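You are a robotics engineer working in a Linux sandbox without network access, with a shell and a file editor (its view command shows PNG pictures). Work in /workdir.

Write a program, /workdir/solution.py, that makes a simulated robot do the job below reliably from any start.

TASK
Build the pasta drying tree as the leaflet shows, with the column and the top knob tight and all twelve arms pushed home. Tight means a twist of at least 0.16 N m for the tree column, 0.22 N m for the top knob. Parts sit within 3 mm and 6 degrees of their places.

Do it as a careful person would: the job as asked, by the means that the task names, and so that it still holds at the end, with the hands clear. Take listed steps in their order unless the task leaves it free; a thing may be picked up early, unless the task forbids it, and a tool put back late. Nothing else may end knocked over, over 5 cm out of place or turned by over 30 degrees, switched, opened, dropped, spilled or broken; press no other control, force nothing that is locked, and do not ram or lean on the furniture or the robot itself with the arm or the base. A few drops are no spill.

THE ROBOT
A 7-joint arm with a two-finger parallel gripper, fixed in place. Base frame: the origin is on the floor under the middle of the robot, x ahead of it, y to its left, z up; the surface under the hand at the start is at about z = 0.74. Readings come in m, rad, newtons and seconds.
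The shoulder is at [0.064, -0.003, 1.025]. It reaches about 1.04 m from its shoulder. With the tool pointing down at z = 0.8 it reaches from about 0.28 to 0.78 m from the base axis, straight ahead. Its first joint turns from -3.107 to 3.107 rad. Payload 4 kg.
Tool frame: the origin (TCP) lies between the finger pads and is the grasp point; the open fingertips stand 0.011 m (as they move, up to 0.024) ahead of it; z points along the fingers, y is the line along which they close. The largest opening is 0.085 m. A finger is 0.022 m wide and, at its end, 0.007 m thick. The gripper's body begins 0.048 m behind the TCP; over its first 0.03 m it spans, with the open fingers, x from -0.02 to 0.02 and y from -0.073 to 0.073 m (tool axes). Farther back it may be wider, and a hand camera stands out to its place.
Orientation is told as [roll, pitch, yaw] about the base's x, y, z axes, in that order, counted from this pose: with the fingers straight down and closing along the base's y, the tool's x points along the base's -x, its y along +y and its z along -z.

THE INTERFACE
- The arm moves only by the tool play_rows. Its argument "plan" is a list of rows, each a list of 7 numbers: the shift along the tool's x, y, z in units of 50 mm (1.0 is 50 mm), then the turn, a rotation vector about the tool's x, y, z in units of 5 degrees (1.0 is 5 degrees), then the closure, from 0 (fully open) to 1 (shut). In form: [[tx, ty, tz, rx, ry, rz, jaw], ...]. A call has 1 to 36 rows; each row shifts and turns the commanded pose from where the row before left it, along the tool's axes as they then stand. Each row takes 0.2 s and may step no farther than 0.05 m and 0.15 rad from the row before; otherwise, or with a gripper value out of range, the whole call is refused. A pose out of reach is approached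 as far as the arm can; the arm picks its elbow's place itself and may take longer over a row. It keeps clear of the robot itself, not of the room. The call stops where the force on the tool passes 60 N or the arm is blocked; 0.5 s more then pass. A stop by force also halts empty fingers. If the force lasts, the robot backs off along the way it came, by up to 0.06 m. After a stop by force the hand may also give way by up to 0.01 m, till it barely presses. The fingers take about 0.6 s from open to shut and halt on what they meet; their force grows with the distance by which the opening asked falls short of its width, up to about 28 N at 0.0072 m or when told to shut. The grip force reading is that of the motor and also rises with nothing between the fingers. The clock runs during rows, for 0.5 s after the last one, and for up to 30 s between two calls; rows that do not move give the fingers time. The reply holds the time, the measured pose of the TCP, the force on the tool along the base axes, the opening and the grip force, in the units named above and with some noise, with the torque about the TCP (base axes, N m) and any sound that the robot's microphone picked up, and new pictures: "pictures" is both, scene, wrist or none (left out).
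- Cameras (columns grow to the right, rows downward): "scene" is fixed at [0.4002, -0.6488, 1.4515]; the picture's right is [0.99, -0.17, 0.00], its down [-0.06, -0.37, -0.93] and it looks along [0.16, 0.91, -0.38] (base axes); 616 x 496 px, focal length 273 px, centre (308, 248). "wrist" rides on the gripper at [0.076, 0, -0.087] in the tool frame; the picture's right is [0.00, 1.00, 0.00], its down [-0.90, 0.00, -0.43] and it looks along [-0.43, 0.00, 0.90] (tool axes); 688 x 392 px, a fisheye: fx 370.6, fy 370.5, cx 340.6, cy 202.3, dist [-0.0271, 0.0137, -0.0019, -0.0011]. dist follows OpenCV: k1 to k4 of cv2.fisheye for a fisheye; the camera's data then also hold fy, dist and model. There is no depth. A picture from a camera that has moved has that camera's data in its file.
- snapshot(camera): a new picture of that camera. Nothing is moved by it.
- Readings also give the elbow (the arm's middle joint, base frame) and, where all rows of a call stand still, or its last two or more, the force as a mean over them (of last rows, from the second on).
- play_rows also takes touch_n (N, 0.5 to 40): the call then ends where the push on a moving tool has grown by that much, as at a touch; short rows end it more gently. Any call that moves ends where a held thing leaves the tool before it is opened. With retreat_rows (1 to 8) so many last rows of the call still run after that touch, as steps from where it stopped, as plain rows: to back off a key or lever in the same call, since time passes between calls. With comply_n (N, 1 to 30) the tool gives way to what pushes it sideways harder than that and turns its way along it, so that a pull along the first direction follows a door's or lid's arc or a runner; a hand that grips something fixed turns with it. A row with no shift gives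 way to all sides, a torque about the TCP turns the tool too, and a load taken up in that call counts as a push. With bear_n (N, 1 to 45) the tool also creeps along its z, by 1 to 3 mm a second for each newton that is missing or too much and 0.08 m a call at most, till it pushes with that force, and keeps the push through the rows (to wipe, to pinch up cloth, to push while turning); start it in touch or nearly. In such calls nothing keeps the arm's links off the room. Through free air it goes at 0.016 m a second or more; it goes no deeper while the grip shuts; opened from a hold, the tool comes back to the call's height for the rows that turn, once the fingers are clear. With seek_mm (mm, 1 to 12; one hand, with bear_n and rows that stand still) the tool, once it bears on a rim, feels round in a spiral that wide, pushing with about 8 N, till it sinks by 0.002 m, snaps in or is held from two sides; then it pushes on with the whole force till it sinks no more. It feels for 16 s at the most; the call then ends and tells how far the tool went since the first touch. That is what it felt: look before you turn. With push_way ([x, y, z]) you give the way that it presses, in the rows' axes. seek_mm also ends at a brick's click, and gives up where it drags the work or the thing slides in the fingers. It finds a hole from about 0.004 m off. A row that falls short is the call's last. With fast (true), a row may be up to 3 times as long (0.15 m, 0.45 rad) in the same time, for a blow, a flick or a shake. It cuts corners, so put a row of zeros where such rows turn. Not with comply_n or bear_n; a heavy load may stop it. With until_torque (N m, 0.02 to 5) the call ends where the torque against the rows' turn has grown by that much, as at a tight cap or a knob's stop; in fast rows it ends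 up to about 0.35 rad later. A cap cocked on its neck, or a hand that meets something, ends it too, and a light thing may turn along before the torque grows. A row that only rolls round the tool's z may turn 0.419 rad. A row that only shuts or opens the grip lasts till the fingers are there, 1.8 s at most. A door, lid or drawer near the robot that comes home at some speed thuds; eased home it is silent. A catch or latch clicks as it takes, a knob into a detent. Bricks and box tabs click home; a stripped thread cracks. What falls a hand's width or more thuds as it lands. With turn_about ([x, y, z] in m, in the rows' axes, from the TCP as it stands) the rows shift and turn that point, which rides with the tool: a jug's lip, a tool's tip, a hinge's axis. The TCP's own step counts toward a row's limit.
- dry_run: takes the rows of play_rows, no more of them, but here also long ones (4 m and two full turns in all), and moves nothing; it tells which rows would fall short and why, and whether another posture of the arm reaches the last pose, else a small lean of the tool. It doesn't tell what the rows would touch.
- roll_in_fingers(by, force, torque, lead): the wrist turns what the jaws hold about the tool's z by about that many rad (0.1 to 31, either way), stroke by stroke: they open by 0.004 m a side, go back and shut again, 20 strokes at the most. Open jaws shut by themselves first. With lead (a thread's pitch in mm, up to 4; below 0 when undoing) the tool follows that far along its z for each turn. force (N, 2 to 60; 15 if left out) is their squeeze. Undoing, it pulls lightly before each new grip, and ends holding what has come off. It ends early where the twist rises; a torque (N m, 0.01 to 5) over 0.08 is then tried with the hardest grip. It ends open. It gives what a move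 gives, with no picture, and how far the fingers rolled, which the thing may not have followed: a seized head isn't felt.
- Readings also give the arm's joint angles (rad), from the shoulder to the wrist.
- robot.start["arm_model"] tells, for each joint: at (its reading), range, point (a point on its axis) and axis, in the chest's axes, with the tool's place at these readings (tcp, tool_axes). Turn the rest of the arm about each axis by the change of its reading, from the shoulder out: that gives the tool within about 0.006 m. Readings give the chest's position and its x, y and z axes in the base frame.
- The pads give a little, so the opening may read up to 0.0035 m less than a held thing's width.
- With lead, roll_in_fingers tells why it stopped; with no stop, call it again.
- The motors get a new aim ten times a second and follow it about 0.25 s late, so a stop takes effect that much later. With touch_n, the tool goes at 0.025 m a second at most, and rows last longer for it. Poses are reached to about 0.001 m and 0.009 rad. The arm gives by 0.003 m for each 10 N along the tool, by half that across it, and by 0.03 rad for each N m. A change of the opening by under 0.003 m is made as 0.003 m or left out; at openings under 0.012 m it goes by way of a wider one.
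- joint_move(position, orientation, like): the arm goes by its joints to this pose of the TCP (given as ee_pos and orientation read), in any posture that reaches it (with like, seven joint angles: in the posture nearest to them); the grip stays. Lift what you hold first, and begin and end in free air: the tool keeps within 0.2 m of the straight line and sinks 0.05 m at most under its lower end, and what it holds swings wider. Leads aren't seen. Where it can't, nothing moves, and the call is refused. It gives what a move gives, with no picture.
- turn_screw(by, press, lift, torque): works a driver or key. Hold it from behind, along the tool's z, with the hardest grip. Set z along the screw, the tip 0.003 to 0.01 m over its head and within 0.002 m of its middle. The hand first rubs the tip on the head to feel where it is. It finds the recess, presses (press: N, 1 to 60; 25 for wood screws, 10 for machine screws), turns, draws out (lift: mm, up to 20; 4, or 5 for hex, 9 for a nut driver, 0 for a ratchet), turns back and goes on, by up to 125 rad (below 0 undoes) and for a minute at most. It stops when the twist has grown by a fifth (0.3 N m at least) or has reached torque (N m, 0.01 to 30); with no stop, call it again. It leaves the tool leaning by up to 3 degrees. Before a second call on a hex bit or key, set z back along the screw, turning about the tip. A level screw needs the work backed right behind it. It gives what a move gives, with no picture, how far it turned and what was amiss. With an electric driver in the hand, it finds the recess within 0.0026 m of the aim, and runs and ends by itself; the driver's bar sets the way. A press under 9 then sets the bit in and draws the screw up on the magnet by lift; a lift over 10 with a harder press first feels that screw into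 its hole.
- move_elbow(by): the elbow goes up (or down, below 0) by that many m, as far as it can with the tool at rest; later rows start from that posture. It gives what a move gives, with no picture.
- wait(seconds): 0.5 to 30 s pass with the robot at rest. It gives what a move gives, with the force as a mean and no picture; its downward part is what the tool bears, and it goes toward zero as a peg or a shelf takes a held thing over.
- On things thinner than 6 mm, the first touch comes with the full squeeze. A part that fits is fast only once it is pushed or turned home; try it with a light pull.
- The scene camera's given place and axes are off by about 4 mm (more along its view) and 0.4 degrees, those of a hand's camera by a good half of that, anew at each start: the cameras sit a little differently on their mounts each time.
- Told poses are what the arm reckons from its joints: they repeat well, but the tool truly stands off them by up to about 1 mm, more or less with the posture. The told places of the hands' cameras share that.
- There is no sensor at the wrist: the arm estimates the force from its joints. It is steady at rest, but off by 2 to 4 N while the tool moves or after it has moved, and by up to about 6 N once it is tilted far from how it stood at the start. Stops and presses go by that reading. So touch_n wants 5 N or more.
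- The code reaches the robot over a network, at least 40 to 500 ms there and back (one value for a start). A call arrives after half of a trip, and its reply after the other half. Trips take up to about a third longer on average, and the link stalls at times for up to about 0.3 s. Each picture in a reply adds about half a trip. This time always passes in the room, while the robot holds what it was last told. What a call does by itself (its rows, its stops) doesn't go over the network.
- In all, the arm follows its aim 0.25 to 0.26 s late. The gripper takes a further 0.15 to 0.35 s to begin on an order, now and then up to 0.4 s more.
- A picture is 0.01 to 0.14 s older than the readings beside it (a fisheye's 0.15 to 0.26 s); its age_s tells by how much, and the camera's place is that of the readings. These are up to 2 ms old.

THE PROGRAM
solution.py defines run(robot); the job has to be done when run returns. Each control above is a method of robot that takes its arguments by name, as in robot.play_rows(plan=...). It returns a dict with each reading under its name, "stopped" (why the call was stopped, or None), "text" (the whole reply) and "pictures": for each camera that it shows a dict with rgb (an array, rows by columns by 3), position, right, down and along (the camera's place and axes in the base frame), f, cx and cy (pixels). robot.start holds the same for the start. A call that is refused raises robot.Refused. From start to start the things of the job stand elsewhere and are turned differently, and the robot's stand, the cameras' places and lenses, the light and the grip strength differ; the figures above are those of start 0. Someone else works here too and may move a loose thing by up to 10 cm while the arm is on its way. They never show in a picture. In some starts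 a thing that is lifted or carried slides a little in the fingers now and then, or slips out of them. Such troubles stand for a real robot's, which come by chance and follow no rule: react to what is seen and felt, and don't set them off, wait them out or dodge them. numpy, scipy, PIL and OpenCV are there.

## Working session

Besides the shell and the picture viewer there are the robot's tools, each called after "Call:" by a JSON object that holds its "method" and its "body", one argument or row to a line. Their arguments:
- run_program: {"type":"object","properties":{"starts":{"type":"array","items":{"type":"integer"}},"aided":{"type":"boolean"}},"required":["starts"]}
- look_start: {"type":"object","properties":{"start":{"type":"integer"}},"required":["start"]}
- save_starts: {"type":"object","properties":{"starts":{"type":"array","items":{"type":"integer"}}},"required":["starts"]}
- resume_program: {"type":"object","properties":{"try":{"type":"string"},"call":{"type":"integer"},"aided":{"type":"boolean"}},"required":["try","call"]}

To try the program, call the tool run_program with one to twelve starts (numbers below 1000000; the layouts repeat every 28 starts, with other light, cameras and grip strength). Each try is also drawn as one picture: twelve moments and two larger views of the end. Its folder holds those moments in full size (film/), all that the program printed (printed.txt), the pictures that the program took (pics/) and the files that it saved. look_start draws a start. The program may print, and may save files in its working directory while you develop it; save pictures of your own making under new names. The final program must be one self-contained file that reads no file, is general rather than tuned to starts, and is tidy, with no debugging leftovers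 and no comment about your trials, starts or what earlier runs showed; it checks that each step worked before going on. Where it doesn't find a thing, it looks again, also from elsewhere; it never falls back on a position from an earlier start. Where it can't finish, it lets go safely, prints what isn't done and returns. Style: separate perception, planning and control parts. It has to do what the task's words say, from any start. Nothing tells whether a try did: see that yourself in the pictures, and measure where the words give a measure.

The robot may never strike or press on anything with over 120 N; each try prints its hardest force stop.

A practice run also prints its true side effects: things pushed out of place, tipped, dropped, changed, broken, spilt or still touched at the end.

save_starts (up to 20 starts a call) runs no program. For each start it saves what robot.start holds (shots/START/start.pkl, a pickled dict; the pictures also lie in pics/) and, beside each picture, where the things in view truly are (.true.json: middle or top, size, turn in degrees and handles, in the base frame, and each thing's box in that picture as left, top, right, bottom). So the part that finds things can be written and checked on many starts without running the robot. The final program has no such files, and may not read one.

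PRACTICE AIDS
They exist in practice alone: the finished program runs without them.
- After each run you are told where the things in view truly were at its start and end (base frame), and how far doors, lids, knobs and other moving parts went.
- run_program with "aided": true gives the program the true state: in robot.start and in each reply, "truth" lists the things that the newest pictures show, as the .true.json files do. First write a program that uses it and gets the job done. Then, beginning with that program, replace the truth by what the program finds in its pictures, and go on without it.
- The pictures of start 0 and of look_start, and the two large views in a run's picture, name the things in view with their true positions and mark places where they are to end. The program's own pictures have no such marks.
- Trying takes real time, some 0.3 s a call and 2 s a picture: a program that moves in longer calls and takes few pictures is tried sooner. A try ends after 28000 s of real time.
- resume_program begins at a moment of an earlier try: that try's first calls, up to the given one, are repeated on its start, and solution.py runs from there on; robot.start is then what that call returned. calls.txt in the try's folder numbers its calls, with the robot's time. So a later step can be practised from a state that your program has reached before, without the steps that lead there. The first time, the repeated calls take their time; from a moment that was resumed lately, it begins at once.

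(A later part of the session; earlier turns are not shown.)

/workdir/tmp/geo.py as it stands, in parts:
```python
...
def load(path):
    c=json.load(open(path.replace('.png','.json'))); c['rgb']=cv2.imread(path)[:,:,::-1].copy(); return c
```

```bash
mkdir -p /workdir/src; cd /workdir/src; cat > 00_head.py <<'EOF'
"""Builds the pasta drying tree of the leaflet.

Order of the leaflet: column on the marble base; three times a hub and a spacer, each hub
turned 30 degrees further anticlockwise; the top knob; four arms per hub, from the bottom up.

Parts of this file: dimensions, geometry, perception, planning, control, the job.
All lengths are in metres, angles in radians, and places in the robot's base frame.
"""
import itertools
from dataclasses import dataclass, field, replace

import cv2
import numpy as np
from scipy import ndimage
from scipy.optimize import least_squares
from scipy.spatial.transform import Rotation

# ======================================================================================
# Dimensions
# ======================================================================================

TABLE_Z = 0.74
BASE_RADIUS, BASE_HEIGHT, STUD_HEIGHT = 0.085, 0.024, 0.014
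COLUMN_HEIGHT, SHOULDER_HEIGHT, ROD_RADIUS = 0.28, 0.13, 0.004
HUB_RADIUS, HUB_HEIGHT = 0.028, 0.028
SPACER_RADIUS, SPACER_HEIGHT = 0.014, 0.020
KNOB_RADIUS, KNOB_HEIGHT = 0.018, 0.046
ARM_RADIUS, ARM_LENGTH = 0.006, 0.16

MAX_OPENING = 0.0853
CAMERA_PLACE = np.array([0.076, 0.0, -0.087])
CAMERA_AXES = np.array([[0.0, 1.0, 0.0], [-0.9026, 0.0, -0.4305], [-0.4305, 0.0, 0.9026]])

UP = np.array([0.0, 0.0, 1.0])
TOOL_DOWN = np.diag([-1.0, 1.0, -1.0])


class Trouble(Exception):
    """A step did not work; the message says what was seen or felt."""


EOF
cat > 10_geometry.py <<'EOF'
# ======================================================================================
# Geometry
# ======================================================================================

def unit(v):
    v = np.asarray(v, float)
    return v / np.maximum(np.linalg.norm(v, axis=-1, keepdims=True), 1e-12)


def wrap(angle, period=2 * np.pi):
    return (np.asarray(angle) + period / 2) % period - period / 2


def heading(angle):
    """Level unit vector(s) at this angle from the x axis."""
    angle = np.asarray(angle, float)
    return np.stack([np.cos(angle), np.sin(angle), np.zeros_like(angle)], -1)


def bearing(v):
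    return np.arctan2(v[..., 1], v[..., 0])


def at_height(point, z):
    return np.array([point[0], point[1], z], float)


def level_distance(a, b):
    return float(np.hypot(a[0] - b[0], a[1] - b[1]))


def about(axis, angle):
    """Rotation matrix, or stack of them, about the coordinate axis 0, 1 or 2."""
    angle = np.asarray(angle, float)
    i, j = (axis + 1) % 3, (axis + 2) % 3
    m = np.zeros(angle.shape + (3, 3))
    m[..., axis, axis] = 1.0
    m[..., i, i] = m[..., j, j] = np.cos(angle)
    m[..., j, i] = np.sin(angle)
    m[..., i, j] = -np.sin(angle)
    return m


def turn_matrix(rotvec):
    return Rotation.from_rotvec(rotvec).as_matrix()


def turn_vector(matrix):
    return Rotation.from_matrix(matrix).as_rotvec()


def tool_axes(camera_side, lean=0.0, roll=0.0):
    """Tool axes (columns) with the hand camera towards the bearing camera_side.

    A positive lean moves the wrist to the camera's side; roll turns about the tool's x.
    """
    return about(2, camera_side) @ about(1, lean) @ about(0, np.pi + np.asarray(roll))


@dataclass
class Pose:
    """A place and axes (columns); both may be stacks."""
    p: np.ndarray
    R: np.ndarray

    def world(self, local):
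        return self.p + np.asarray(local) @ self.R.T

    def local(self, point):
        return (np.asarray(point) - self.p) @ self.R

    def shifted(self, by):
        return Pose(self.p + by, self.R)

    def turned(self, centre, rotvec):
        m = turn_matrix(rotvec)
        return Pose(centre + m @ (self.p - centre), m @ self.R)

    def towards(self, other, fraction):
        step = turn_vector(other.R @ self.R.T)
        return Pose(self.p + fraction * (other.p - self.p), turn_matrix(fraction * step) @ self.R)

    def gap(self, other):
        return (float(np.linalg.norm(other.p - self.p)),
                float(np.linalg.norm(turn_vector(other.R @ self.R.T))))

    def __getitem__(self, index):
        return Pose(self.p[index], self.R[index])


def stack(poses):
    return Pose(np.array([s.p for s in poses]), np.array([s.R for s in poses]))


def holding(local, point, R):
    """The pose with axes R that brings the tool-frame point local to point."""
    return Pose(np.asarray(point) - R @ np.asarray(local), R)


@dataclass
class Cylinder:
    """Upright cylinder standing on foot."""
    foot: np.ndarray
    radius: float
    height: float

    def distance(self, pts):
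        d = pts - self.foot
        radial = np.hypot(d[..., 0], d[..., 1]) - self.radius
        axial = np.abs(d[..., 2] - self.height / 2) - self.height / 2
        outside = np.hypot(np.maximum(radial, 0), np.maximum(axial, 0))
        return outside + np.minimum(np.maximum(radial, axial), 0)


@dataclass
class Capsule:
    a: np.ndarray
    b: np.ndarray
    radius: float

    def distance(self, pts):
        d, along = pts - self.a, self.b - self.a
        t = np.clip(d @ along / (along @ along + 1e-12), 0, 1)
        return np.linalg.norm(d - t[..., None] * along, axis=-1) - self.radius


@dataclass
class Box:
    pose: Pose
    half: np.ndarray

    def distance(self, pts):
        d = np.abs(self.pose.local(pts)) - self.half
        return np.linalg.norm(np.maximum(d, 0), axis=-1) + np.minimum(d.max(-1), 0)


@dataclass
class Floor:
    """Everything below a height."""
    z: float

    def distance(self, pts):
        return pts[..., 2] - self.z


EOF
cat > 40_planning.py <<'EOF'
# ======================================================================================
# Planning: kinematics, clearances, paths
# ======================================================================================

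def fingertip_reach(opening):
    """How far the fingertips stand ahead of the TCP; the fingers swing on 57.5 mm links."""
    return float(np.sqrt(0.0575 ** 2 - (opening / 2 - 0.0057) ** 2)) - 0.033


def finger_spheres(opening):
    """Rows of (x, y, z, radius) in the tool frame that fill the two finger pads."""
    tip, inner = fingertip_reach(opening), opening / 2
    one = [(x, inner + 0.0035, tip - s, 0.0035)
           for s in (0.0035, 0.010, 0.017, 0.024, 0.031) for x in (-0.0078, 0.0, 0.0078)]
    one += [(x, inner + 0.008, tip - s, 0.005) for s in (0.020, 0.030) for x in (-0.005, 0.005)]
    return np.array(one + [(x, -y, z, r) for x, y, z, r in one])


def body_spheres(opening):
    """The same for the finger links, the gripper's body, the cameras and the wrist."""
    tip, inner = fingertip_reach(opening), opening / 2
    one = [(x, inner + 0.008, tip - 0.045, 0.009) for x in (-0.011, 0.011)]
    one += [(x, inner + 0.023, tip - 0.051, 0.009) for x in (-0.006, 0.006)]
    one += [(0, 0.027, -0.066, 0.02), (0, 0.044 + inner / 4, -0.066, 0.02), (0.06, 0.025, -0.14, 0.025)]
    middle = [(0, 0, -0.068, 0.02), (-0.044, 0, -0.088, 0.016), (-0.044, 0, -0.106, 0.016),
              (0.080, 0, -0.094, 0.024), (0.05, 0, -0.11, 0.014), (0, 0, -0.31, 0.055)]
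    middle += [(0, 0, -z, 0.04) for z in (0.115, 0.145, 0.18, 0.22, 0.26)]
    return np.array(one + [(x, -y, z, r) for x, y, z, r in one] + middle)


def hand_spheres(opening):
    return np.vstack([finger_spheres(opening), body_spheres(opening)])


def rod_spheres(a, b, radius):
    count = int(np.ceil(np.linalg.norm(np.subtract(b, a)) / radius / 1.5)) + 1
    return np.c_[np.linspace(a, b, count), np.full(count, radius)]


def clearance(poses, spheres, obstacles):
    """Smallest gap between the spheres, carried by each of the poses, and the obstacles."""
    pts = poses.p[..., None, :] + spheres[:, :3] @ np.swapaxes(poses.R, -1, -2)
    return point_clearance(pts, spheres[:, 3], obstacles)


def point_clearance(pts, radii, obstacles):
    gap = np.full(pts.shape[:-2], 1.0)
    for shape in obstacles:
        gap = np.minimum(gap, (shape.distance(pts) - radii).min(-1))
    return gap


class Kinematics:
    """The arm with its elbow up: a posture is joints 1, 2, 4, 5, 6 and 7."""

    LOW = np.array([-2.9, -0.6, 0.16, -2.4, 0.35, -2.95])
    HIGH = np.array([2.9, 1.7, 2.47, 2.4, 2.0, 2.95])
    LINK_RADIUS = 0.055

    def __init__(self, start):
        model = start["arm_model"]
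        point = np.array(model["point"])
        chest, axes = np.array(start["chest position"]), np.array(start["chest axes"])
        self.shoulder = chest + np.array([point[0, 0], point[0, 1], point[1, 2]]) @ axes
        self.upper = np.linalg.norm(point[3] - point[1])
        self.fore = np.linalg.norm(point[5] - point[3])
        self.hand = np.linalg.norm(np.array(model["tcp"]) - point[5])

    def inverse(self, poses):
        d = poses.p - self.hand * poses.R[..., 2] - self.shoulder
        out = np.hypot(d[..., 0], d[..., 1])
        bend = (out ** 2 + d[..., 2] ** 2 - self.upper ** 2 - self.fore ** 2) / (2 * self.upper * self.fore)
        q1, q4 = bearing(d), np.arccos(np.clip(bend, -1, 1))
        q2 = np.arctan2(out, d[..., 2]) - np.arctan2(self.fore * np.sin(q4), self.upper + self.fore * np.cos(q4))
        m = np.swapaxes(about(2, q1) @ about(1, q2 + q4), -1, -2) @ poses.R @ about(2, np.pi)
        q5 = -np.arctan2(m[..., 1, 2], m[..., 0, 2])
        q6 = np.arccos(np.clip(m[..., 2, 2], -1, 1))
        q7 = -np.arctan2(m[..., 2, 1], -m[..., 2, 0])
        return np.stack([q1, q2, q4, q5, q6, q7], -1)

    def forward(self, q):
        """Elbow, wrist and tool pose."""
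        upper = about(2, q[..., 0]) @ about(1, q[..., 1])
        fore = upper @ about(1, q[..., 2])
        R = fore @ about(2, -q[..., 3]) @ about(1, q[..., 4]) @ about(2, np.pi - q[..., 5])
        elbow = self.shoulder + self.upper * upper[..., 2]
        wrist = elbow + self.fore * fore[..., 2]
        return elbow, wrist, Pose(wrist + self.hand * R[..., 2], R)

    def margin(self, q):
        """How far the posture is from the nearest end of a joint's working range."""
        return np.minimum(q - self.LOW, self.HIGH - q).min(-1)

    def link_clearance(self, q, obstacles):
        elbow, wrist, _ = self.forward(q)
        pts = [elbow + t * (wrist - elbow) for t in (0, 0.17, 0.33, 0.5, 0.67, 0.83)]
        pts += [elbow + t * (self.shoulder - elbow) for t in (0.15, 0.3, 0.45)]
        return point_clearance(np.stack(pts, -2), self.LINK_RADIUS, obstacles)

    def bearing_of(self, point):
        return bearing(np.asarray(point) - self.shoulder)

    def range_of(self, point):
        return level_distance(point, self.shoulder)


class PathPlanner:
    """Finds paths that are straight in joint space between a few raised or drawn-in postures."""

    MARGIN = 0.02

    def __init__(self, kinematics):
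        self.kin = kinematics

    def plan(self, q_from, q_to, spheres, obstacles):
        """A dense stack of tool poses from one posture to the other, or None."""
        ends = self.gaps(np.array([q_from, q_to]), spheres, obstacles)
        for corners in sorted(self.routes(q_from, q_to), key=self.duration):
            q = self.sample(corners, 0.04)
            poses = self.kin.forward(q)[2]
            need = np.full(len(q), self.MARGIN)
            for end, index in zip(ends, (0, -1)):
                travel = np.linalg.norm(poses.p - poses.p[index], axis=1)
                need = np.minimum(need, end - 0.001 + 0.2 * travel)
            if np.all(self.gaps(q, spheres, obstacles) >= need):
                return [self.kin.forward(self.sample(corners[i:i + 2], 0.01))[2]
                        for i in range(len(corners) - 1)]
        return None

    def gaps(self, q, spheres, obstacles):
        return np.minimum(clearance(self.kin.forward(q)[2], spheres, obstacles),
                          self.kin.link_clearance(q, obstacles))

    def routes(self, q_from, q_to):
        yield np.array([q_from, q_to])
        for fractions in ((0.5,), (0.0,), (1.0,), (0.25, 0.75), (0.0, 1.0)):
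            line = np.array([q_from + t * (q_to - q_from) for t in fractions])
            for rise, inward, upright in itertools.product(
                    (0.03, 0.08, 0.15, 0.23, 0.32, 0.42), (0.0, 0.08, 0.17, 0.28, -0.08), (False, True)):
                via = self.displaced(line, rise, inward, upright)
                if via is not None:
                    yield np.vstack([q_from, via, q_to])

    def displaced(self, q, rise, inward, upright):
        """The postures with the tool higher, nearer to the robot and perhaps upright."""
        poses = self.kin.forward(q)[2]
        R = poses.R
        if upright:
            R = turn_matrix(unit(np.cross(R[..., 2], -UP)) * np.arccos(np.clip(-R[:, 2:, 2], -1, 1))) @ R
        via = self.kin.inverse(Pose(poses.p + rise * UP - inward * heading(q[:, 0]), R))
        via[:, 5] = np.clip(q[:, 5] + wrap(via[:, 5] - q[:, 5]), self.kin.LOW[5], self.kin.HIGH[5])
        return via if np.all(self.kin.margin(via) >= 0) else None

    @staticmethod
    def duration(corners):
        steps = np.abs(np.diff(corners, axis=0)) * [1.6, 1.6, 1.2, 1.0, 1.0, 1.0]
        return float(np.linalg.norm(steps, axis=1).sum()) + 0.15 * len(steps)

    @staticmethod
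    def sample(corners, step):
        parts = [np.linspace(a, b, int(np.abs(b - a).max() / step) + 2) for a, b in zip(corners, corners[1:])]
        return np.vstack(parts)


EOF
cat > 60_control.py <<'EOF'
# ======================================================================================
# Control: rows for the arm and the fingers
# ======================================================================================

class Arm:
    """Turns poses and paths into rows and keeps the latest readings."""

    SHIFT_UNIT, TURN_UNIT, MAX_ROWS = 0.05, np.radians(5), 36

    def __init__(self, robot):
        self.robot = robot
        self.kin = Kinematics(robot.start)
        self.planner = PathPlanner(self.kin)
        self.closure = 0.0
        self.read(robot.start)
        self.aim = self.pose

    def read(self, reply):
        self.reply = reply
        self.pose = Pose(np.array(reply["ee_pos"]),
                         Rotation.from_euler("xyz", reply["orientation"]).as_matrix() @ TOOL_DOWN)
        self.opening = reply["width"]
        self.force = np.array(reply["force"])
        return reply

    def posture(self):
        """The elbow-up posture for the present pose, on the winding that the wrist really has."""
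        q = self.kin.inverse(self.pose)
        roll = self.reply["joint angles"][6]
        q[5] = roll + wrap(q[5] - roll)
        return q

    def play(self, poses, **options):
        """Steps the commanded pose through the poses; returns why it stopped early, or None."""
        for first in range(0, len(poses), self.MAX_ROWS):
            rows = []
            for pose in poses[first:first + self.MAX_ROWS]:
                shift = self.aim.local(pose.p) / self.SHIFT_UNIT
                turn = turn_vector(self.aim.R.T @ pose.R) / self.TURN_UNIT
                rows.append([float(v) for v in (*shift, *turn, self.closure)])
                self.aim = pose
            reply = self.read(self.robot.play_rows(plan=rows, **options))
            shift, turn = self.aim.gap(self.pose)
            if reply["stopped"] or shift > 0.008 or turn > 0.04:
                self.aim = self.pose
                return reply["stopped"] or "fell short"
        return None

    def line(self, start, goal, step=0.04, turn=0.13):
        """Poses along the straight line, at most one step apart."""
        shift, angle = start.gap(goal)
        count = int(max(1, np.ceil(shift / step), np.ceil(angle / turn)))
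        return [start.towards(goal, (i + 1) / count) for i in range(count)]

    def move(self, goal, step=0.04, turn=0.13, **options):
        return self.play(self.line(self.aim, goal, step, turn), **options)

    def travel(self, goal, obstacles, load=None, opening=None):
        """Goes to the goal round the obstacles; load is spheres for a held thing."""
        spheres = hand_spheres(max(self.opening, opening or 0.0))
        if load is not None:
            spheres = np.vstack([spheres, load])
        q_goal = self.kin.inverse(goal)
        if self.kin.margin(q_goal) < -0.06:
            raise Trouble("a pose is out of reach")
        if opening is not None:
            self.closure = self.closure_for(opening)
        for _ in range(3):
            legs = self.planner.plan(self.posture(), q_goal, spheres, obstacles)
            if legs is None:
                raise Trouble("no clear path to a pose")
            stop = self.play(self.paced(legs, goal))
            if stop is None:
                return
            if stop != "fell short":
                raise Trouble(f"the arm was stopped on its way: {stop}")
            self.raise_elbow()
        raise Trouble("the arm fell short of a pose")

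    def paced(self, legs, goal):
        """Row poses along dense legs, with a rest at each corner."""
        poses = []
        for leg in legs:
            shifts = np.linalg.norm(np.diff(leg.p, axis=0), axis=1) / 0.04
            turns = np.linalg.norm(turn_vector(leg.R[1:] @ np.swapaxes(leg.R[:-1], 1, 2)), axis=1) / 0.13
            effort = np.r_[0, np.cumsum(np.maximum(shifts, turns))]
            for mark in np.linspace(0, effort[-1], int(np.ceil(effort[-1])) + 1)[1:]:
                index = np.interp(mark, effort, np.arange(len(effort)))
                low = min(int(index), len(effort) - 2)
                pose = leg[low].towards(leg[low + 1], index - low)
                poses += self.line(poses[-1] if poses else self.aim, pose, 0.049, 0.148)
            poses += poses[-1:]
        return poses[:-1] + self.line(poses[-1] if poses else self.aim, goal)

    def raise_elbow(self):
        self.read(self.robot.move_elbow(by=0.3))
        self.aim = self.pose

    @staticmethod
    def closure_for(opening):
        return float(np.clip(1 - opening / MAX_OPENING, 0, 1))

    def grip(self, opening, **options):
        self.closure = self.closure_for(opening)
        self.play([self.aim], **options)
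        return self.opening


EOF
cat > /workdir/build.sh <<'EOF'
#!/bin/bash
# usage: build.sh [experiment.py]
cd /workdir
if [ -n "$1" ]; then cat $(ls src/[0-8]*.py) "$1" > solution.py; else cat src/[0-9]*.py > solution.py; fi
python3 -c "import ast;ast.parse(open('/workdir/solution.py').read())"
cat $(ls src/[0-8]*.py) > tmp/lib.py
EOF
chmod +x /workdir/build.sh; mkdir -p /workdir/exp; cat > /workdir/exp/survey.py <<'EOF'
import pickle
def run(robot):
    arm=Arm(robot); log=[]
    b=np.array([t['centre'] for t in robot.start['truth']]); az=arm.kin.bearing_of(b)
    mid=(az.min()+az.max())/2
    arm.move(Pose(at_height(arm.pose.p,1.10),arm.pose.R))
    a0=arm.kin.bearing_of(arm.pose.p); s=1 if a0>mid else -1
    for a in mid+s*np.radians(np.arange(90,-61,-18.75)):
        R=tool_axes(a+s*np.pi/2)
        goal=holding(CAMERA_PLACE,at_height(arm.kin.shoulder+0.52*heading(a),1.175),R)
        arm.travel(goal,[Floor(1.04)])
        r=robot.snapshot(camera='wrist')
        print(arm.reply['time'],np.round(np.degrees(a)),np.round(arm.pose.p-goal.p,4),arm.reply['joint angles'],np.round(arm.kin.inverse(goal),2))
        log.append(dict(pic=r['pictures']['wrist'],truth=r['truth'],reply={k:v for k,v in arm.reply.items() if k!='truth'}))
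    pickle.dump(dict(start=robot.start,log=log),open('survey.pkl','wb'))
EOF
cd /workdir; ./build.sh exp/survey.py; python3 - <<'EOF'
import sys,pickle; sys.path.insert(0,'tmp')
from lib import *
s=pickle.load(open('shots/0/start.pkl','rb'))
k=Kinematics(s); print(k.shoulder,k.upper,k.fore,k.hand)
P=Pose(np.array(s['ee_pos']),Rotation.from_euler('xyz',s['orientation']).as_matrix()@TOOL_DOWN)
q=k.inverse(P); print(q,s['joint angles'],k.forward(q)[2].gap(P), tool_axes(np.pi).round(2), tool_axes(0,0.3).round(2))
EOF
```

```text
[ 5.9800e-02 -1.0000e-04  1.0248e+00] 0.4207774471142673 0.31447311490809515 0.3095026494232319
[9.67317187e-01 2.56844636e-01 1.69884896e+00 2.06032878e-03
 1.18337771e+00 2.17150098e+00] [0.963, 0.255, -0.002, 1.7, 0.002, 1.182, 2.176] (1.2412670766236366e-16, 2.101965344443522e-16) [[-1.  0.  0.]
 [ 0.  1.  0.]
 [ 0.  0. -1.]] [[ 0.96  0.   -0.3 ]
 [ 0.   -1.   -0.  ]
 [-0.3   0.   -0.96]]
```

Call:
{"method": "run_program", "body": {
  "starts": [0,1,2,3,4,5,6],
  "aided": true
}}

```text
start 0: the program ran to its end; ended at 26 s after 19 calls; force stops 0; side effects: none; picture: runs/011_start0/film.png
truly, at the start (base frame, m): marble base middle [0.437, 0.291, 0.759], turned -39.0 degrees; arm hub middle [0.112, 0.498, 0.754], turned 165.0 degrees; tree spacer middle [0.328, 0.202, 0.75], turned -157.0 degrees; drying arm middle [0.196, 0.773, 0.746], turned 34.0 degrees; drying arm middle [0.04, 0.619, 0.746], turned 134.0 degrees; drying arm middle [0.247, 0.595, 0.762], turned 52.0 degrees; drying arm middle [0.364, 0.478, 0.746], turned -126.0 degrees; arm hub middle [0.081, 0.689, 0.754], turned 69.0 degrees; tree spacer middle [0.805, -0.027, 0.75], turned 43.0 degrees; drying arm middle [0.435, 0.631, 0.746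], turned 144.0 degrees; drying arm middle [0.349, 0.516, 0.762], turned 52.0 degrees; drying arm middle [0.59, 0.312, 0.746], turned -111.0 degrees; drying arm middle [0.792, 0.03, 0.746], turned 48.0 degrees; arm hub middle [0.243, 0.311, 0.754], turned -175.0 degrees; tree spacer middle [0.596, -0.042, 0.75], turned 105.0 degrees; drying arm middle [0.698, 0.174, 0.762], turned 46.0 degrees
truly, at the end (base frame, m): marble base middle [0.437, 0.291, 0.759], turned -39.0 degrees; arm hub middle [0.112, 0.498, 0.754], turned 165.0 degrees; tree spacer middle [0.328, 0.202, 0.75], turned -157.0 degrees; drying arm middle [0.196, 0.773, 0.746], turned 34.0 degrees; drying arm middle [0.04, 0.619, 0.746], turned 134.0 degrees; drying arm middle [0.247, 0.595, 0.762], turned 52.0 degrees; drying arm middle [0.364, 0.478, 0.746], turned -126.0 degrees; arm hub middle [0.081, 0.689, 0.754], turned 69.0 degrees; tree spacer middle [0.805, -0.027, 0.75], turned 43.0 degrees; drying arm middle [0.435, 0.631, 0.746], turned 144.0 degrees; drying arm middle [0.349, 0.516, 0.762], turned 52.0 degrees; drying arm middle [0.792, 0.03, 0.746], turned 48.0 degrees; arm hub middle [0.243, 0.311, 0.754], turned -175.0 degrees; tree spacer middle [0.596, -0.042, 0.75], turned 105.0 degrees; drying arm middle [0.698, 0.174, 0.762], turned 46.0 degrees; drying arm middle [0.728, 0.145, 0.762], turned 46.0 degrees
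5.6 134.0 [-0.0002 -0.0011 -0.0003] [1.805, 0.648, -0.86, 1.0, 0.478, 1.669, 1.401] [ 2.19  0.53  1.02 -0.    1.6   1.72]
8.0 115.0 [ 0.0007 -0.0003  0.0005] [1.496, 0.628, -0.792, 1.002, 0.433, 1.655, 1.433] [ 1.86  0.53  1.02 -0.    1.6   1.72]
10.5 96.0 [-0.0005 -0.0005  0.0004] [1.196, 0.611, -0.721, 1.004, 0.389, 1.642, 1.459] [ 1.53  0.53  1.02 -0.    1.6   1.72]
13.1 77.0 [-0.0005 -0.0008  0.0002] [0.895, 0.595, -0.646, 1.009, 0.34, 1.63, 1.489] [ 1.21  0.53  1.02 -0.    1.6   1.72]
15.5 59.0 [-0.0005 -0.0004  0.0007] [0.602, 0.578, -0.565, 1.011, 0.295, 1.62, 1.522] [ 0.88  0.53  1.02 -0.    1.6   1.72]
18.1 40.0 [-0.0005 -0.0007 -0.0001] [0.311, 0.565, -0.48, 1.012, 0.246, 1.611, 1.553] [ 0.55  0.53  1.02 -0.    1.6   1.72]
20.6 21.0 [-0.0009 -0.0004 -0.0002] [0.03, 0.555, -0.389, 1.009, 0.202, 1.613, 1.585] [ 0.22  0.53  1.02 -0.    1.6   1.72]
23.0 2.0 [-0.0009 -0.001  -0.0003] [-0.257, 0.545, -0.297, 1.012, 0.148, 1.604, 1.62] [-0.1   0.53  1.02 -0.    1.6   1.72]
25.5 -16.0 [-0.0009 -0.0002 -0.001 ] [-0.536, 0.534, -0.201, 1.019, 0.101, 1.597, 1.651] [-0.43  0.53  1.02 -0.    1.6   1.72]

start 1: the program ran to its end; ended at 30 s after 19 calls; force stops 0; side effects: none; picture: runs/011_start1/film.png
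truly, at the start (base frame, m): marble base middle [0.571, 0.033, 0.759], turned -91.0 degrees; arm hub middle [0.43, 0.468, 0.754], turned 105.0 degrees; tree spacer middle [0.648, -0.147, 0.75], turned 178.0 degrees; drying arm middle [0.552, 0.53, 0.749], turned 92.0 degrees; drying arm middle [0.562, 0.393, 0.762], turned 13.0 degrees; drying arm middle [0.571, 0.351, 0.762], turned 13.0 degrees; drying arm middle [0.581, 0.308, 0.762], turned 13.0 degrees; arm hub middle [0.434, 0.283, 0.754], turned 154.0 degrees; tree spacer middle [0.487, -0.175, 0.75], turned -108.0 degrees; drying arm middle [0.59, 0.267, 0.762], turned 13.0 degrees; drying arm middle [0.306, 0.411, 0.746], turned 104.0 degrees; drying arm middle [0.602, -0.268, 0.762], turned -14.0 degrees; drying arm middle [0.592, -0.31, 0.762], turned -14.0 degrees; arm hub middle [0.328, 0.195, 0.754], turned 141.0 degrees; tree spacer middle [0.283, -0.072, 0.75], turned -122.0 degrees; drying arm middle [0.582, -0.353, 0.762], turned -14.0 degrees
truly, at the end (base frame, m): marble base middle [0.571, 0.033, 0.759], turned -91.0 degrees; arm hub middle [0.43, 0.468, 0.754], turned 105.0 degrees; tree spacer middle [0.648, -0.147, 0.75], turned 178.0 degrees; drying arm middle [0.552, 0.53, 0.749], turned 92.0 degrees; drying arm middle [0.562, 0.393, 0.762], turned 13.0 degrees; drying arm middle [0.571, 0.351, 0.762], turned 13.0 degrees; drying arm middle [0.581, 0.308, 0.762], turned 13.0 degrees; arm hub middle [0.434, 0.283, 0.754], turned 154.0 degrees; tree spacer middle [0.487, -0.175, 0.75], turned -108.0 degrees; drying arm middle [0.59, 0.267, 0.762], turned 13.0 degrees; drying arm middle [0.306, 0.411, 0.746], turned 104.0 degrees; drying arm middle [0.602, -0.268, 0.762], turned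 -14.0 degrees; drying arm middle [0.592, -0.31, 0.762], turned -14.0 degrees; arm hub middle [0.328, 0.195, 0.754], turned 141.0 degrees; tree spacer middle [0.283, -0.072, 0.75], turned -122.0 degrees; drying arm middle [0.582, -0.353, 0.762], turned -14.0 degrees
4.1 -77.0 [-0.0001 -0.0006 -0.0001] [-1.058, 0.532, 0.298, 1.021, -0.147, 1.611, -1.616] [-1.21  0.53  1.02 -0.    1.6  -1.72]
7.3 -59.0 [0.0003 0.0002 0.    ] [-0.77, 0.527, 0.215, 1.021, -0.103, 1.604, -1.641] [-0.88  0.53  1.02 -0.    1.6  -1.72]
10.4 -40.0 [-0.0001  0.0001 -0.0003] [-0.51, 0.524, 0.087, 1.021, -0.044, 1.599, -1.682] [-0.55  0.53  1.02 -0.    1.6  -1.72]
13.4 -21.0 [-0.0005  0.0003 -0.0002] [-0.225, 0.525, 0.007, 1.019, -0.003, 1.599, -1.71] [-0.23  0.53  1.02 -0.    1.6  -1.72]
16.7 -2.0 [-0.0005 -0.0001 -0.0001] [0.042, 0.531, -0.113, 1.014, 0.056, 1.602, -1.754] [ 0.1   0.53  1.02 -0.    1.6  -1.72]
19.8 16.0 [-0.0002 -0.0001  0.0001] [0.332, 0.538, -0.19, 1.009, 0.096, 1.606, -1.778] [ 0.43  0.53  1.02 -0.    1.6  -1.72]
23.2 35.0 [-0.0011  0.0005  0.0005] [0.606, 0.548, -0.302, 1.004, 0.155, 1.613, -1.819] [ 0.76  0.53  1.02 -0.    1.6  -1.72]
26.4 54.0 [-0.0008  0.0003 -0.0001] [0.901, 0.56, -0.375, 0.998, 0.197, 1.62, -1.847] [ 1.08  0.53  1.02 -0.    1.6  -1.72]
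29.4 73.0 [-0.0011 -0.0001  0.0005] [1.175, 0.571, -0.48, 1.0, 0.248, 1.621, -1.876] [ 1.41  0.53  1.02 -0.    1.6  -1.72]

start 2: the program ran to its end; ended at 21 s after 19 calls; force stops 0; side effects: none; picture: runs/011_start2/film.png
truly, at the start (base frame, m): marble base middle [0.357, -0.083, 0.759], turned 104.0 degrees; arm hub middle [0.277, 0.355, 0.754], turned 111.0 degrees; tree spacer middle [0.267, -0.507, 0.75], turned -53.0 degrees; drying arm middle [0.386, 0.292, 0.746], turned 87.0 degrees; drying arm middle [0.589, 0.342, 0.759], turned 180.0 degrees; drying arm middle [0.504, 0.405, 0.746], turned 169.0 degrees; drying arm middle [0.379, 0.097, 0.746], turned 175.0 degrees; arm hub middle [0.292, 0.254, 0.754], turned -19.0 degrees; tree spacer middle [0.327, -0.246, 0.75], turned -89.0 degrees; drying arm middle [0.581, -0.122, 0.746], turned 108.0 degrees; drying arm middle [0.622, 0.221, 0.746], turned 87.0 degrees; drying arm middle [0.436, -0.219, 0.746], turned 172.0 degrees; drying arm middle [0.314, -0.379, 0.746], turned -151.0 degrees; arm hub middle [0.346, 0.162, 0.754], turned -86.0 degrees; tree spacer middle [0.392, -0.296, 0.75], turned -70.0 degrees; drying arm middle [0.536, -0.368, 0.762], turned -4.0 degrees
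truly, at the end (base frame, m): marble base middle [0.357, -0.083, 0.759], turned 104.0 degrees; arm hub middle [0.277, 0.355, 0.754], turned 111.0 degrees; tree spacer middle [0.267, -0.507, 0.75], turned -53.0 degrees; drying arm middle [0.386, 0.292, 0.746], turned 87.0 degrees; drying arm middle [0.589, 0.342, 0.759], turned 180.0 degrees; drying arm middle [0.504, 0.405, 0.746], turned 169.0 degrees; drying arm middle [0.379, 0.097, 0.746], turned 175.0 degrees; arm hub middle [0.292, 0.254, 0.754], turned -19.0 degrees; tree spacer middle [0.327, -0.246, 0.75], turned -89.0 degrees; drying arm middle [0.581, -0.122, 0.746], turned 108.0 degrees; drying arm middle [0.622, 0.221, 0.746], turned 87.0 degrees; drying arm middle [0.436, -0.219, 0.746], turned 172.0 degrees; drying arm middle [0.314, -0.379, 0.746], turned -151.0 degrees; arm hub middle [0.346, 0.162, 0.754], turned -86.0 degrees; tree spacer middle [0.392, -0.296, 0.75], turned -70.0 degrees; drying arm middle [0.536, -0.368, 0.762], turned -4.0 degrees
3.7 -95.0 [-0.0003 -0.0005  0.0001] [-1.421, 0.529, 0.176, 1.014, -0.091, 1.609, -1.648] [-1.51  0.53  1.02 -0.    1.6  -1.72]
5.9 -76.0 [ 0.     -0.0001  0.0005] [-1.147, 0.529, 0.068, 1.011, -0.035, 1.607, -1.689] [-1.18  0.53  1.02 -0.    1.6  -1.72]
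8.1 -57.0 [0.0004 0.0001 0.0003] [-0.881, 0.531, -0.049, 1.011, 0.021, 1.604, -1.731] [-0.85  0.53  1.02 -0.    1.6  -1.72]
10.2 -38.0 [-0.0002  0.0002  0.0002] [-0.59, 0.527, -0.122, 1.021, 0.061, 1.592, -1.754] [-0.52  0.53  1.02 -0.    1.6  -1.72]
12.3 -20.0 [-0.      0.0001  0.0001] [-0.309, 0.538, -0.223, 1.014, 0.117, 1.6, -1.798] [-0.2   0.53  1.02 -0.    1.6  -1.72]
14.6 -1.0 [-0.0001  0.0002  0.    ] [-0.035, 0.552, -0.328, 1.004, 0.168, 1.613, -1.829] [ 0.13  0.53  1.02 -0.    1.6  -1.72]
16.9 18.0 [0.0005 0.0002 0.0002] [0.251, 0.564, -0.421, 1.0, 0.222, 1.62, -1.859] [ 0.46  0.53  1.02 -0.    1.6  -1.72]
19.1 37.0 [-0.0007 -0.0001 -0.0002] [0.539, 0.576, -0.511, 1.0, 0.274, 1.627, -1.895] [ 0.78  0.53  1.02 -0.    1.6  -1.72]
21.2 55.0 [-0.0007 -0.     -0.0006] [0.826, 0.592, -0.602, 1.004, 0.323, 1.63, -1.927] [ 1.11  0.53  1.02 -0.    1.6  -1.72]

start 3: the program ran to its end; ended at 22 s after 19 calls; force stops 0; side effects: none; picture: runs/011_start3/film.png
truly, at the start (base frame, m): marble base middle [0.424, 0.325, 0.759], turned -38.0 degrees; arm hub middle [0.162, 0.475, 0.754], turned -94.0 degrees; tree spacer middle [0.403, 0.138, 0.75], turned -64.0 degrees; drying arm middle [0.235, 0.648, 0.762], turned 46.0 degrees; drying arm middle [0.266, 0.618, 0.762], turned 46.0 degrees; drying arm middle [0.17, 0.711, 0.746], turned -3.0 degrees; drying arm middle [0.328, 0.557, 0.762], turned 46.0 degrees; arm hub middle [0.095, 0.604, 0.754], turned 33.0 degrees; tree spacer middle [0.604, -0.071, 0.75], turned -112.0 degrees; drying arm middle [0.199, 0.404, 0.746], turned -136.0 degrees; drying arm middle [0.389, 0.498, 0.762], turned 46.0 degrees; drying arm middle [0.521, 0.009, 0.746], turned 124.0 degrees; drying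 arm middle [0.735, 0.21, 0.762], turned -117.0 degrees; arm hub middle [0.546, 0.241, 0.754], turned -125.0 degrees; tree spacer middle [0.628, 0.289, 0.75], turned -159.0 degrees; drying arm middle [0.77, 0.145, 0.762], turned 56.0 degrees
truly, at the end (base frame, m): marble base middle [0.424, 0.325, 0.759], turned -38.0 degrees; arm hub middle [0.162, 0.475, 0.754], turned -94.0 degrees; tree spacer middle [0.403, 0.138, 0.75], turned -64.0 degrees; drying arm middle [0.235, 0.648, 0.762], turned 46.0 degrees; drying arm middle [0.266, 0.618, 0.762], turned 46.0 degrees; drying arm middle [0.17, 0.711, 0.746], turned -3.0 degrees; drying arm middle [0.328, 0.557, 0.762], turned 46.0 degrees; arm hub middle [0.095, 0.604, 0.754], turned 33.0 degrees; tree spacer middle [0.604, -0.071, 0.75], turned -112.0 degrees; drying arm middle [0.199, 0.404, 0.746], turned -136.0 degrees; drying arm middle [0.389, 0.498, 0.762], turned 46.0 degrees; drying arm middle [0.521, 0.009, 0.746], turned 124.0 degrees; drying arm middle [0.735, 0.21, 0.762], turned -117.0 degrees; arm hub middle [0.546, 0.241, 0.754], turned -125.0 degrees; tree spacer middle [0.628, 0.289, 0.75], turned -159.0 degrees; drying arm middle [0.77, 0.145, 0.762], turned 56.0 degrees
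4.8 130.0 [-0.0005 -0.0003  0.0001] [1.773, 0.627, -0.754, 0.993, 0.415, 1.66, 1.443] [ 2.12  0.53  1.02 -0.    1.6   1.72]
7.0 111.0 [0.0004 0.0001 0.    ] [1.47, 0.609, -0.684, 0.997, 0.372, 1.648, 1.471] [ 1.79  0.53  1.02 -0.    1.6   1.72]
9.2 92.0 [0.0007 0.0002 0.0004] [1.169, 0.595, -0.614, 0.997, 0.326, 1.635, 1.506] [ 1.46  0.53  1.02 -0.    1.6   1.72]
11.3 73.0 [0.0001 0.0002 0.0005] [0.874, 0.581, -0.536, 0.998, 0.279, 1.627, 1.531] [ 1.14  0.53  1.02 -0.    1.6   1.72]
13.3 55.0 [ 0.0002 -0.0006  0.    ] [0.583, 0.567, -0.454, 1.002, 0.236, 1.62, 1.562] [ 0.81  0.53  1.02 -0.    1.6   1.72]
15.4 36.0 [-0.0001  0.0005 -0.0001] [0.295, 0.557, -0.368, 1.002, 0.187, 1.614, 1.595] [ 0.48  0.53  1.02 -0.    1.6   1.72]
17.4 17.0 [-0.0003  0.0002 -0.0001] [0.01, 0.546, -0.279, 1.005, 0.14, 1.611, 1.623] [ 0.15  0.53  1.02 -0.    1.6   1.72]
19.4 -2.0 [-0.0003 -0.0001  0.0004] [-0.272, 0.534, -0.188, 1.014, 0.093, 1.6, 1.656] [-0.17  0.53  1.02 -0.    1.6   1.72]
21.6 -20.0 [-0.0006  0.0005  0.0001] [-0.552, 0.529, -0.093, 1.016, 0.045, 1.6, 1.689] [-0.5   0.53  1.02 -0.    1.6   1.72]

start 4: the program ran to its end; ended at 23 s after 19 calls; force stops 0; side effects: none; picture: runs/011_start4/film.png
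truly, at the start (base frame, m): marble base middle [0.578, 0.048, 0.759], turned 8.0 degrees; arm hub middle [0.393, 0.23, 0.754], turned -15.0 degrees; tree spacer middle [0.469, -0.51, 0.75], turned 69.0 degrees; drying arm middle [0.669, 0.547, 0.749], turned 112.0 degrees; drying arm middle [0.357, 0.408, 0.746], turned -81.0 degrees; drying arm middle [0.689, 0.391, 0.762], turned -165.0 degrees; drying arm middle [0.733, 0.334, 0.762], turned 14.0 degrees; arm hub middle [0.499, 0.436, 0.754], turned -110.0 degrees; tree spacer middle [0.573, -0.114, 0.75], turned 96.0 degrees; drying arm middle [0.487, 0.542, 0.746], turned -10.0 degrees; drying arm middle [0.726, 0.245, 0.762], turned -166.0 degrees; drying arm middle [0.692, -0.164, 0.746], turned 175.0 degrees; drying arm middle [0.359, -0.311, 0.746], turned 75.0 degrees; arm hub middle [0.383, 0.082, 0.754], turned -90.0 degrees; tree spacer middle [0.436, -0.058, 0.75], turned 16.0 degrees; drying arm middle [0.637, -0.297, 0.762], turned 20.0 degrees
truly, at the end (base frame, m): marble base middle [0.578, 0.048, 0.759], turned 8.0 degrees; arm hub middle [0.393, 0.23, 0.754], turned -15.0 degrees; tree spacer middle [0.469, -0.51, 0.75], turned 69.0 degrees; drying arm middle [0.669, 0.547, 0.749], turned 112.0 degrees; drying arm middle [0.357, 0.408, 0.746], turned -81.0 degrees; drying arm middle [0.689, 0.391, 0.762], turned -165.0 degrees; drying arm middle [0.733, 0.334, 0.762], turned 14.0 degrees; arm hub middle [0.499, 0.436, 0.754], turned -110.0 degrees; tree spacer middle [0.573, -0.114, 0.75], turned 96.0 degrees; drying arm middle [0.487, 0.542, 0.746], turned -10.0 degrees; drying arm middle [0.692, -0.164, 0.746], turned 175.0 degrees; drying arm middle [0.359, -0.311, 0.746], turned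 75.0 degrees; arm hub middle [0.383, 0.082, 0.754], turned -90.0 degrees; tree spacer middle [0.436, -0.058, 0.75], turned 16.0 degrees; drying arm middle [0.637, -0.297, 0.762], turned 20.0 degrees; drying arm middle [0.652, -0.336, 0.762], turned 20.0 degrees
3.8 -89.0 [-0.0005  0.0001 -0.0002] [-1.344, 0.527, 0.119, 1.016, -0.058, 1.604, -1.677] [-1.4   0.53  1.02 -0.    1.6  -1.72]
6.2 -70.0 [-0.0002 -0.0001 -0.0001] [-1.07, 0.527, 0.012, 1.014, -0.002, 1.602, -1.71] [-1.07  0.53  1.02 -0.    1.6  -1.72]
8.4 -51.0 [0.0002 0.     0.0003] [-0.778, 0.532, -0.061, 1.007, 0.035, 1.607, -1.737] [-0.75  0.53  1.02 -0.    1.6  -1.72]
10.8 -32.0 [ 0.0002 -0.0005 -0.0001] [-0.513, 0.538, -0.176, 1.007, 0.089, 1.606, -1.773] [-0.42  0.53  1.02 -0.    1.6  -1.72]
13.0 -14.0 [ 0.0005  0.0001 -0.0006] [-0.232, 0.548, -0.281, 1.004, 0.147, 1.611, -1.812] [-0.09  0.53  1.02 -0.    1.6  -1.72]
15.3 5.0 [-0.0003 -0.0002  0.0004] [0.047, 0.557, -0.377, 1.004, 0.195, 1.614, -1.85] [ 0.23  0.53  1.02 -0.    1.6  -1.72]
17.7 24.0 [-0.0002  0.0002  0.    ] [0.33, 0.572, -0.476, 0.998, 0.251, 1.625, -1.885] [ 0.56  0.53  1.02 -0.    1.6  -1.72]
19.9 43.0 [ 0.      0.0005 -0.0004] [0.635, 0.583, -0.531, 0.997, 0.286, 1.63, -1.904] [ 0.89  0.53  1.02 -0.    1.6  -1.72]
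22.2 61.0 [ 0.0006 -0.0001 -0.0008] [0.923, 0.599, -0.616, 0.995, 0.333, 1.639, -1.932] [ 1.22  0.53  1.02 -0.    1.6  -1.72]

start 5: the program ran to its end; ended at 25 s after 19 calls; force stops 0; side effects: none; picture: runs/011_start5/film.png
truly, at the start (base frame, m): marble base middle [0.447, 0.065, 0.759], turned 3.0 degrees; arm hub middle [0.352, 0.606, 0.754], turned 86.0 degrees; tree spacer middle [0.633, 0.003, 0.75], turned -98.0 degrees; drying arm middle [0.654, 0.354, 0.759], turned 0.0 degrees; drying arm middle [0.413, 0.483, 0.746], turned -2.0 degrees; drying arm middle [0.577, 0.396, 0.762], turned 3.0 degrees; drying arm middle [0.585, 0.537, 0.746], turned -176.0 degrees; arm hub middle [0.407, 0.384, 0.754], turned 86.0 degrees; tree spacer middle [0.363, -0.276, 0.75], turned -80.0 degrees; drying arm middle [0.719, 0.197, 0.746], turned 95.0 degrees; drying arm middle [0.494, 0.262, 0.746], turned 82.0 degrees; drying arm middle [0.394, -0.065, 0.746], turned 165.0 degrees; drying arm middle [0.538, -0.21, 0.752], turned -83.0 degrees; arm hub middle [0.426, 0.255, 0.754], turned -115.0 degrees; tree spacer middle [0.616, -0.078, 0.75], turned 5.0 degrees; drying arm middle [0.693, -0.074, 0.746], turned -106.0 degrees
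truly, at the end (base frame, m): marble base middle [0.447, 0.065, 0.759], turned 3.0 degrees; arm hub middle [0.352, 0.606, 0.754], turned 86.0 degrees; drying arm middle [0.654, 0.354, 0.759], turned 0.0 degrees; drying arm middle [0.413, 0.483, 0.746], turned -2.0 degrees; drying arm middle [0.577, 0.396, 0.762], turned 3.0 degrees; drying arm middle [0.585, 0.537, 0.746], turned -176.0 degrees; arm hub middle [0.407, 0.384, 0.754], turned 86.0 degrees; tree spacer middle [0.363, -0.276, 0.75], turned -80.0 degrees; drying arm middle [0.719, 0.197, 0.746], turned 95.0 degrees; drying arm middle [0.494, 0.262, 0.746], turned 82.0 degrees; drying arm middle [0.394, -0.065, 0.746], turned 165.0 degrees; arm hub middle [0.426, 0.255, 0.754], turned -115.0 degrees; drying arm middle [0.502, -0.433, 0.746], turned -145.0 degrees; top knob middle [0.32, -0.385, 0.759], turned 179.0 degrees
4.0 -79.0 [-0.0003 -0.0005  0.0007] [-1.115, 0.525, 0.237, 1.023, -0.119, 1.602, -1.634] [-1.23  0.53  1.02 -0.    1.6  -1.72]
6.7 -60.0 [-0.0003 -0.0001  0.0003] [-0.848, 0.522, 0.119, 1.025, -0.058, 1.597, -1.672] [-0.91  0.53  1.02 -0.    1.6  -1.72]
9.2 -42.0 [0.0001 0.     0.0004] [-0.562, 0.524, 0.037, 1.019, -0.014, 1.597, -1.703] [-0.58  0.53  1.02 -0.    1.6  -1.72]
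11.8 -23.0 [-0.0004 -0.0002 -0.0001] [-0.293, 0.527, -0.079, 1.018, 0.044, 1.597, -1.742] [-0.25  0.53  1.02 -0.    1.6  -1.72]
14.3 -4.0 [-0.0002 -0.0002 -0.0005] [-0.003, 0.532, -0.152, 1.014, 0.08, 1.6, -1.766] [ 0.07  0.53  1.02 -0.    1.6  -1.72]
16.8 15.0 [-0.0001  0.0002 -0.0003] [0.271, 0.543, -0.262, 1.011, 0.136, 1.606, -1.806] [ 0.4   0.53  1.02 -0.    1.6  -1.72]
19.5 33.0 [ 0.      0.0003 -0.0006] [0.543, 0.559, -0.379, 1.004, 0.199, 1.614, -1.847] [ 0.73  0.53  1.02 -0.    1.6  -1.72]
22.0 52.0 [-0.0001 -0.0005 -0.0004] [0.838, 0.565, -0.445, 1.005, 0.236, 1.618, -1.871] [ 1.06  0.53  1.02 -0.    1.6  -1.72]
24.5 71.0 [-0.0005  0.0001 -0.001 ] [1.127, 0.581, -0.536, 1.002, 0.286, 1.627, -1.902] [ 1.38  0.53  1.02 -0.    1.6  -1.72]

start 6: the program ran to its end; ended at 26 s after 19 calls; force stops 0; side effects: none; picture: runs/011_start6/film.png
truly, at the start (base frame, m): marble base middle [0.455, 0.07, 0.759], turned -90.0 degrees; arm hub middle [0.399, 0.406, 0.754], turned 54.0 degrees; tree spacer middle [0.338, -0.124, 0.75], turned 9.0 degrees; drying arm middle [0.507, 0.571, 0.749], turned 109.0 degrees; drying arm middle [0.259, 0.445, 0.746], turned 106.0 degrees; drying arm middle [0.631, 0.117, 0.746], turned -150.0 degrees; drying arm middle [0.63, 0.4, 0.755], turned 14.0 degrees; arm hub middle [0.386, 0.612, 0.754], turned -162.0 degrees; tree spacer middle [0.307, -0.072, 0.75], turned 170.0 degrees; drying arm middle [0.666, 0.237, 0.746], turned -16.0 degrees; drying arm middle [0.498, 0.233, 0.75], turned 42.0 degrees; drying arm middle [0.613, -0.353, 0.756], turned 179.0 degrees; drying arm middle [0.399, -0.174, 0.755], turned 175.0 degrees; arm hub middle [0.256, 0.211, 0.754], turned -85.0 degrees; tree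 spacer middle [0.316, -0.006, 0.75], turned -33.0 degrees; drying arm middle [0.647, -0.077, 0.746], turned -81.0 degrees
truly, at the end (base frame, m): marble base middle [0.455, 0.07, 0.759], turned -90.0 degrees; arm hub middle [0.399, 0.406, 0.754], turned 54.0 degrees; tree spacer middle [0.338, -0.124, 0.75], turned 9.0 degrees; drying arm middle [0.507, 0.571, 0.749], turned 109.0 degrees; drying arm middle [0.259, 0.445, 0.746], turned 106.0 degrees; drying arm middle [0.631, 0.117, 0.746], turned -150.0 degrees; drying arm middle [0.63, 0.4, 0.755], turned 14.0 degrees; arm hub middle [0.386, 0.612, 0.754], turned -162.0 degrees; tree spacer middle [0.307, -0.072, 0.75], turned 170.0 degrees; drying arm middle [0.666, 0.237, 0.746], turned -16.0 degrees; drying arm middle [0.498, 0.233, 0.75], turned 42.0 degrees; drying arm middle [0.613, -0.353, 0.756], turned 179.0 degrees; drying arm middle [0.399, -0.174, 0.755], turned 175.0 degrees; arm hub middle [0.256, 0.211, 0.754], turned -85.0 degrees; tree spacer middle [0.316, -0.006, 0.75], turned -33.0 degrees; drying arm middle [0.647, -0.077, 0.746], turned -81.0 degrees
5.4 107.0 [-0.0006 -0.0007 -0.0007] [1.375, 0.62, -0.744, 1.002, 0.407, 1.651, 1.445] [ 1.72  0.53  1.02 -0.    1.6   1.72]
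7.9 88.0 [-0.0005 -0.0006 -0.0005] [1.073, 0.602, -0.672, 1.005, 0.363, 1.637, 1.48] [ 1.39  0.53  1.02 -0.    1.6   1.72]
10.5 69.0 [-0.     -0.0006 -0.0002] [0.777, 0.586, -0.593, 1.005, 0.316, 1.628, 1.511] [ 1.06  0.53  1.02 -0.    1.6   1.72]
13.1 50.0 [ 0.0004 -0.0006 -0.0001] [0.485, 0.572, -0.508, 1.007, 0.269, 1.62, 1.538] [ 0.73  0.53  1.02 -0.    1.6   1.72]
15.6 32.0 [-0.0005 -0.0008 -0.0008] [0.197, 0.56, -0.422, 1.011, 0.22, 1.613, 1.573] [ 0.41  0.53  1.02 -0.    1.6   1.72]
18.1 13.0 [-0.0003 -0.0001 -0.0003] [-0.086, 0.55, -0.332, 1.009, 0.171, 1.607, 1.606] [ 0.08  0.53  1.02 -0.    1.6   1.72]
20.6 -6.0 [-0.0004 -0.0007 -0.0003] [-0.368, 0.539, -0.236, 1.011, 0.12, 1.604, 1.635] [-0.25  0.53  1.02 -0.    1.6   1.72]
23.2 -25.0 [-0.0006 -0.0003 -0.0002] [-0.648, 0.534, -0.14, 1.011, 0.073, 1.604, 1.674] [-0.57  0.53  1.02 -0.    1.6   1.72]
25.9 -43.0 [-0.0004 -0.0006 -0.0002] [-0.923, 0.531, -0.038, 1.009, 0.021, 1.606, 1.705] [-0.9   0.53  1.02 -0.    1.6   1.72]
```

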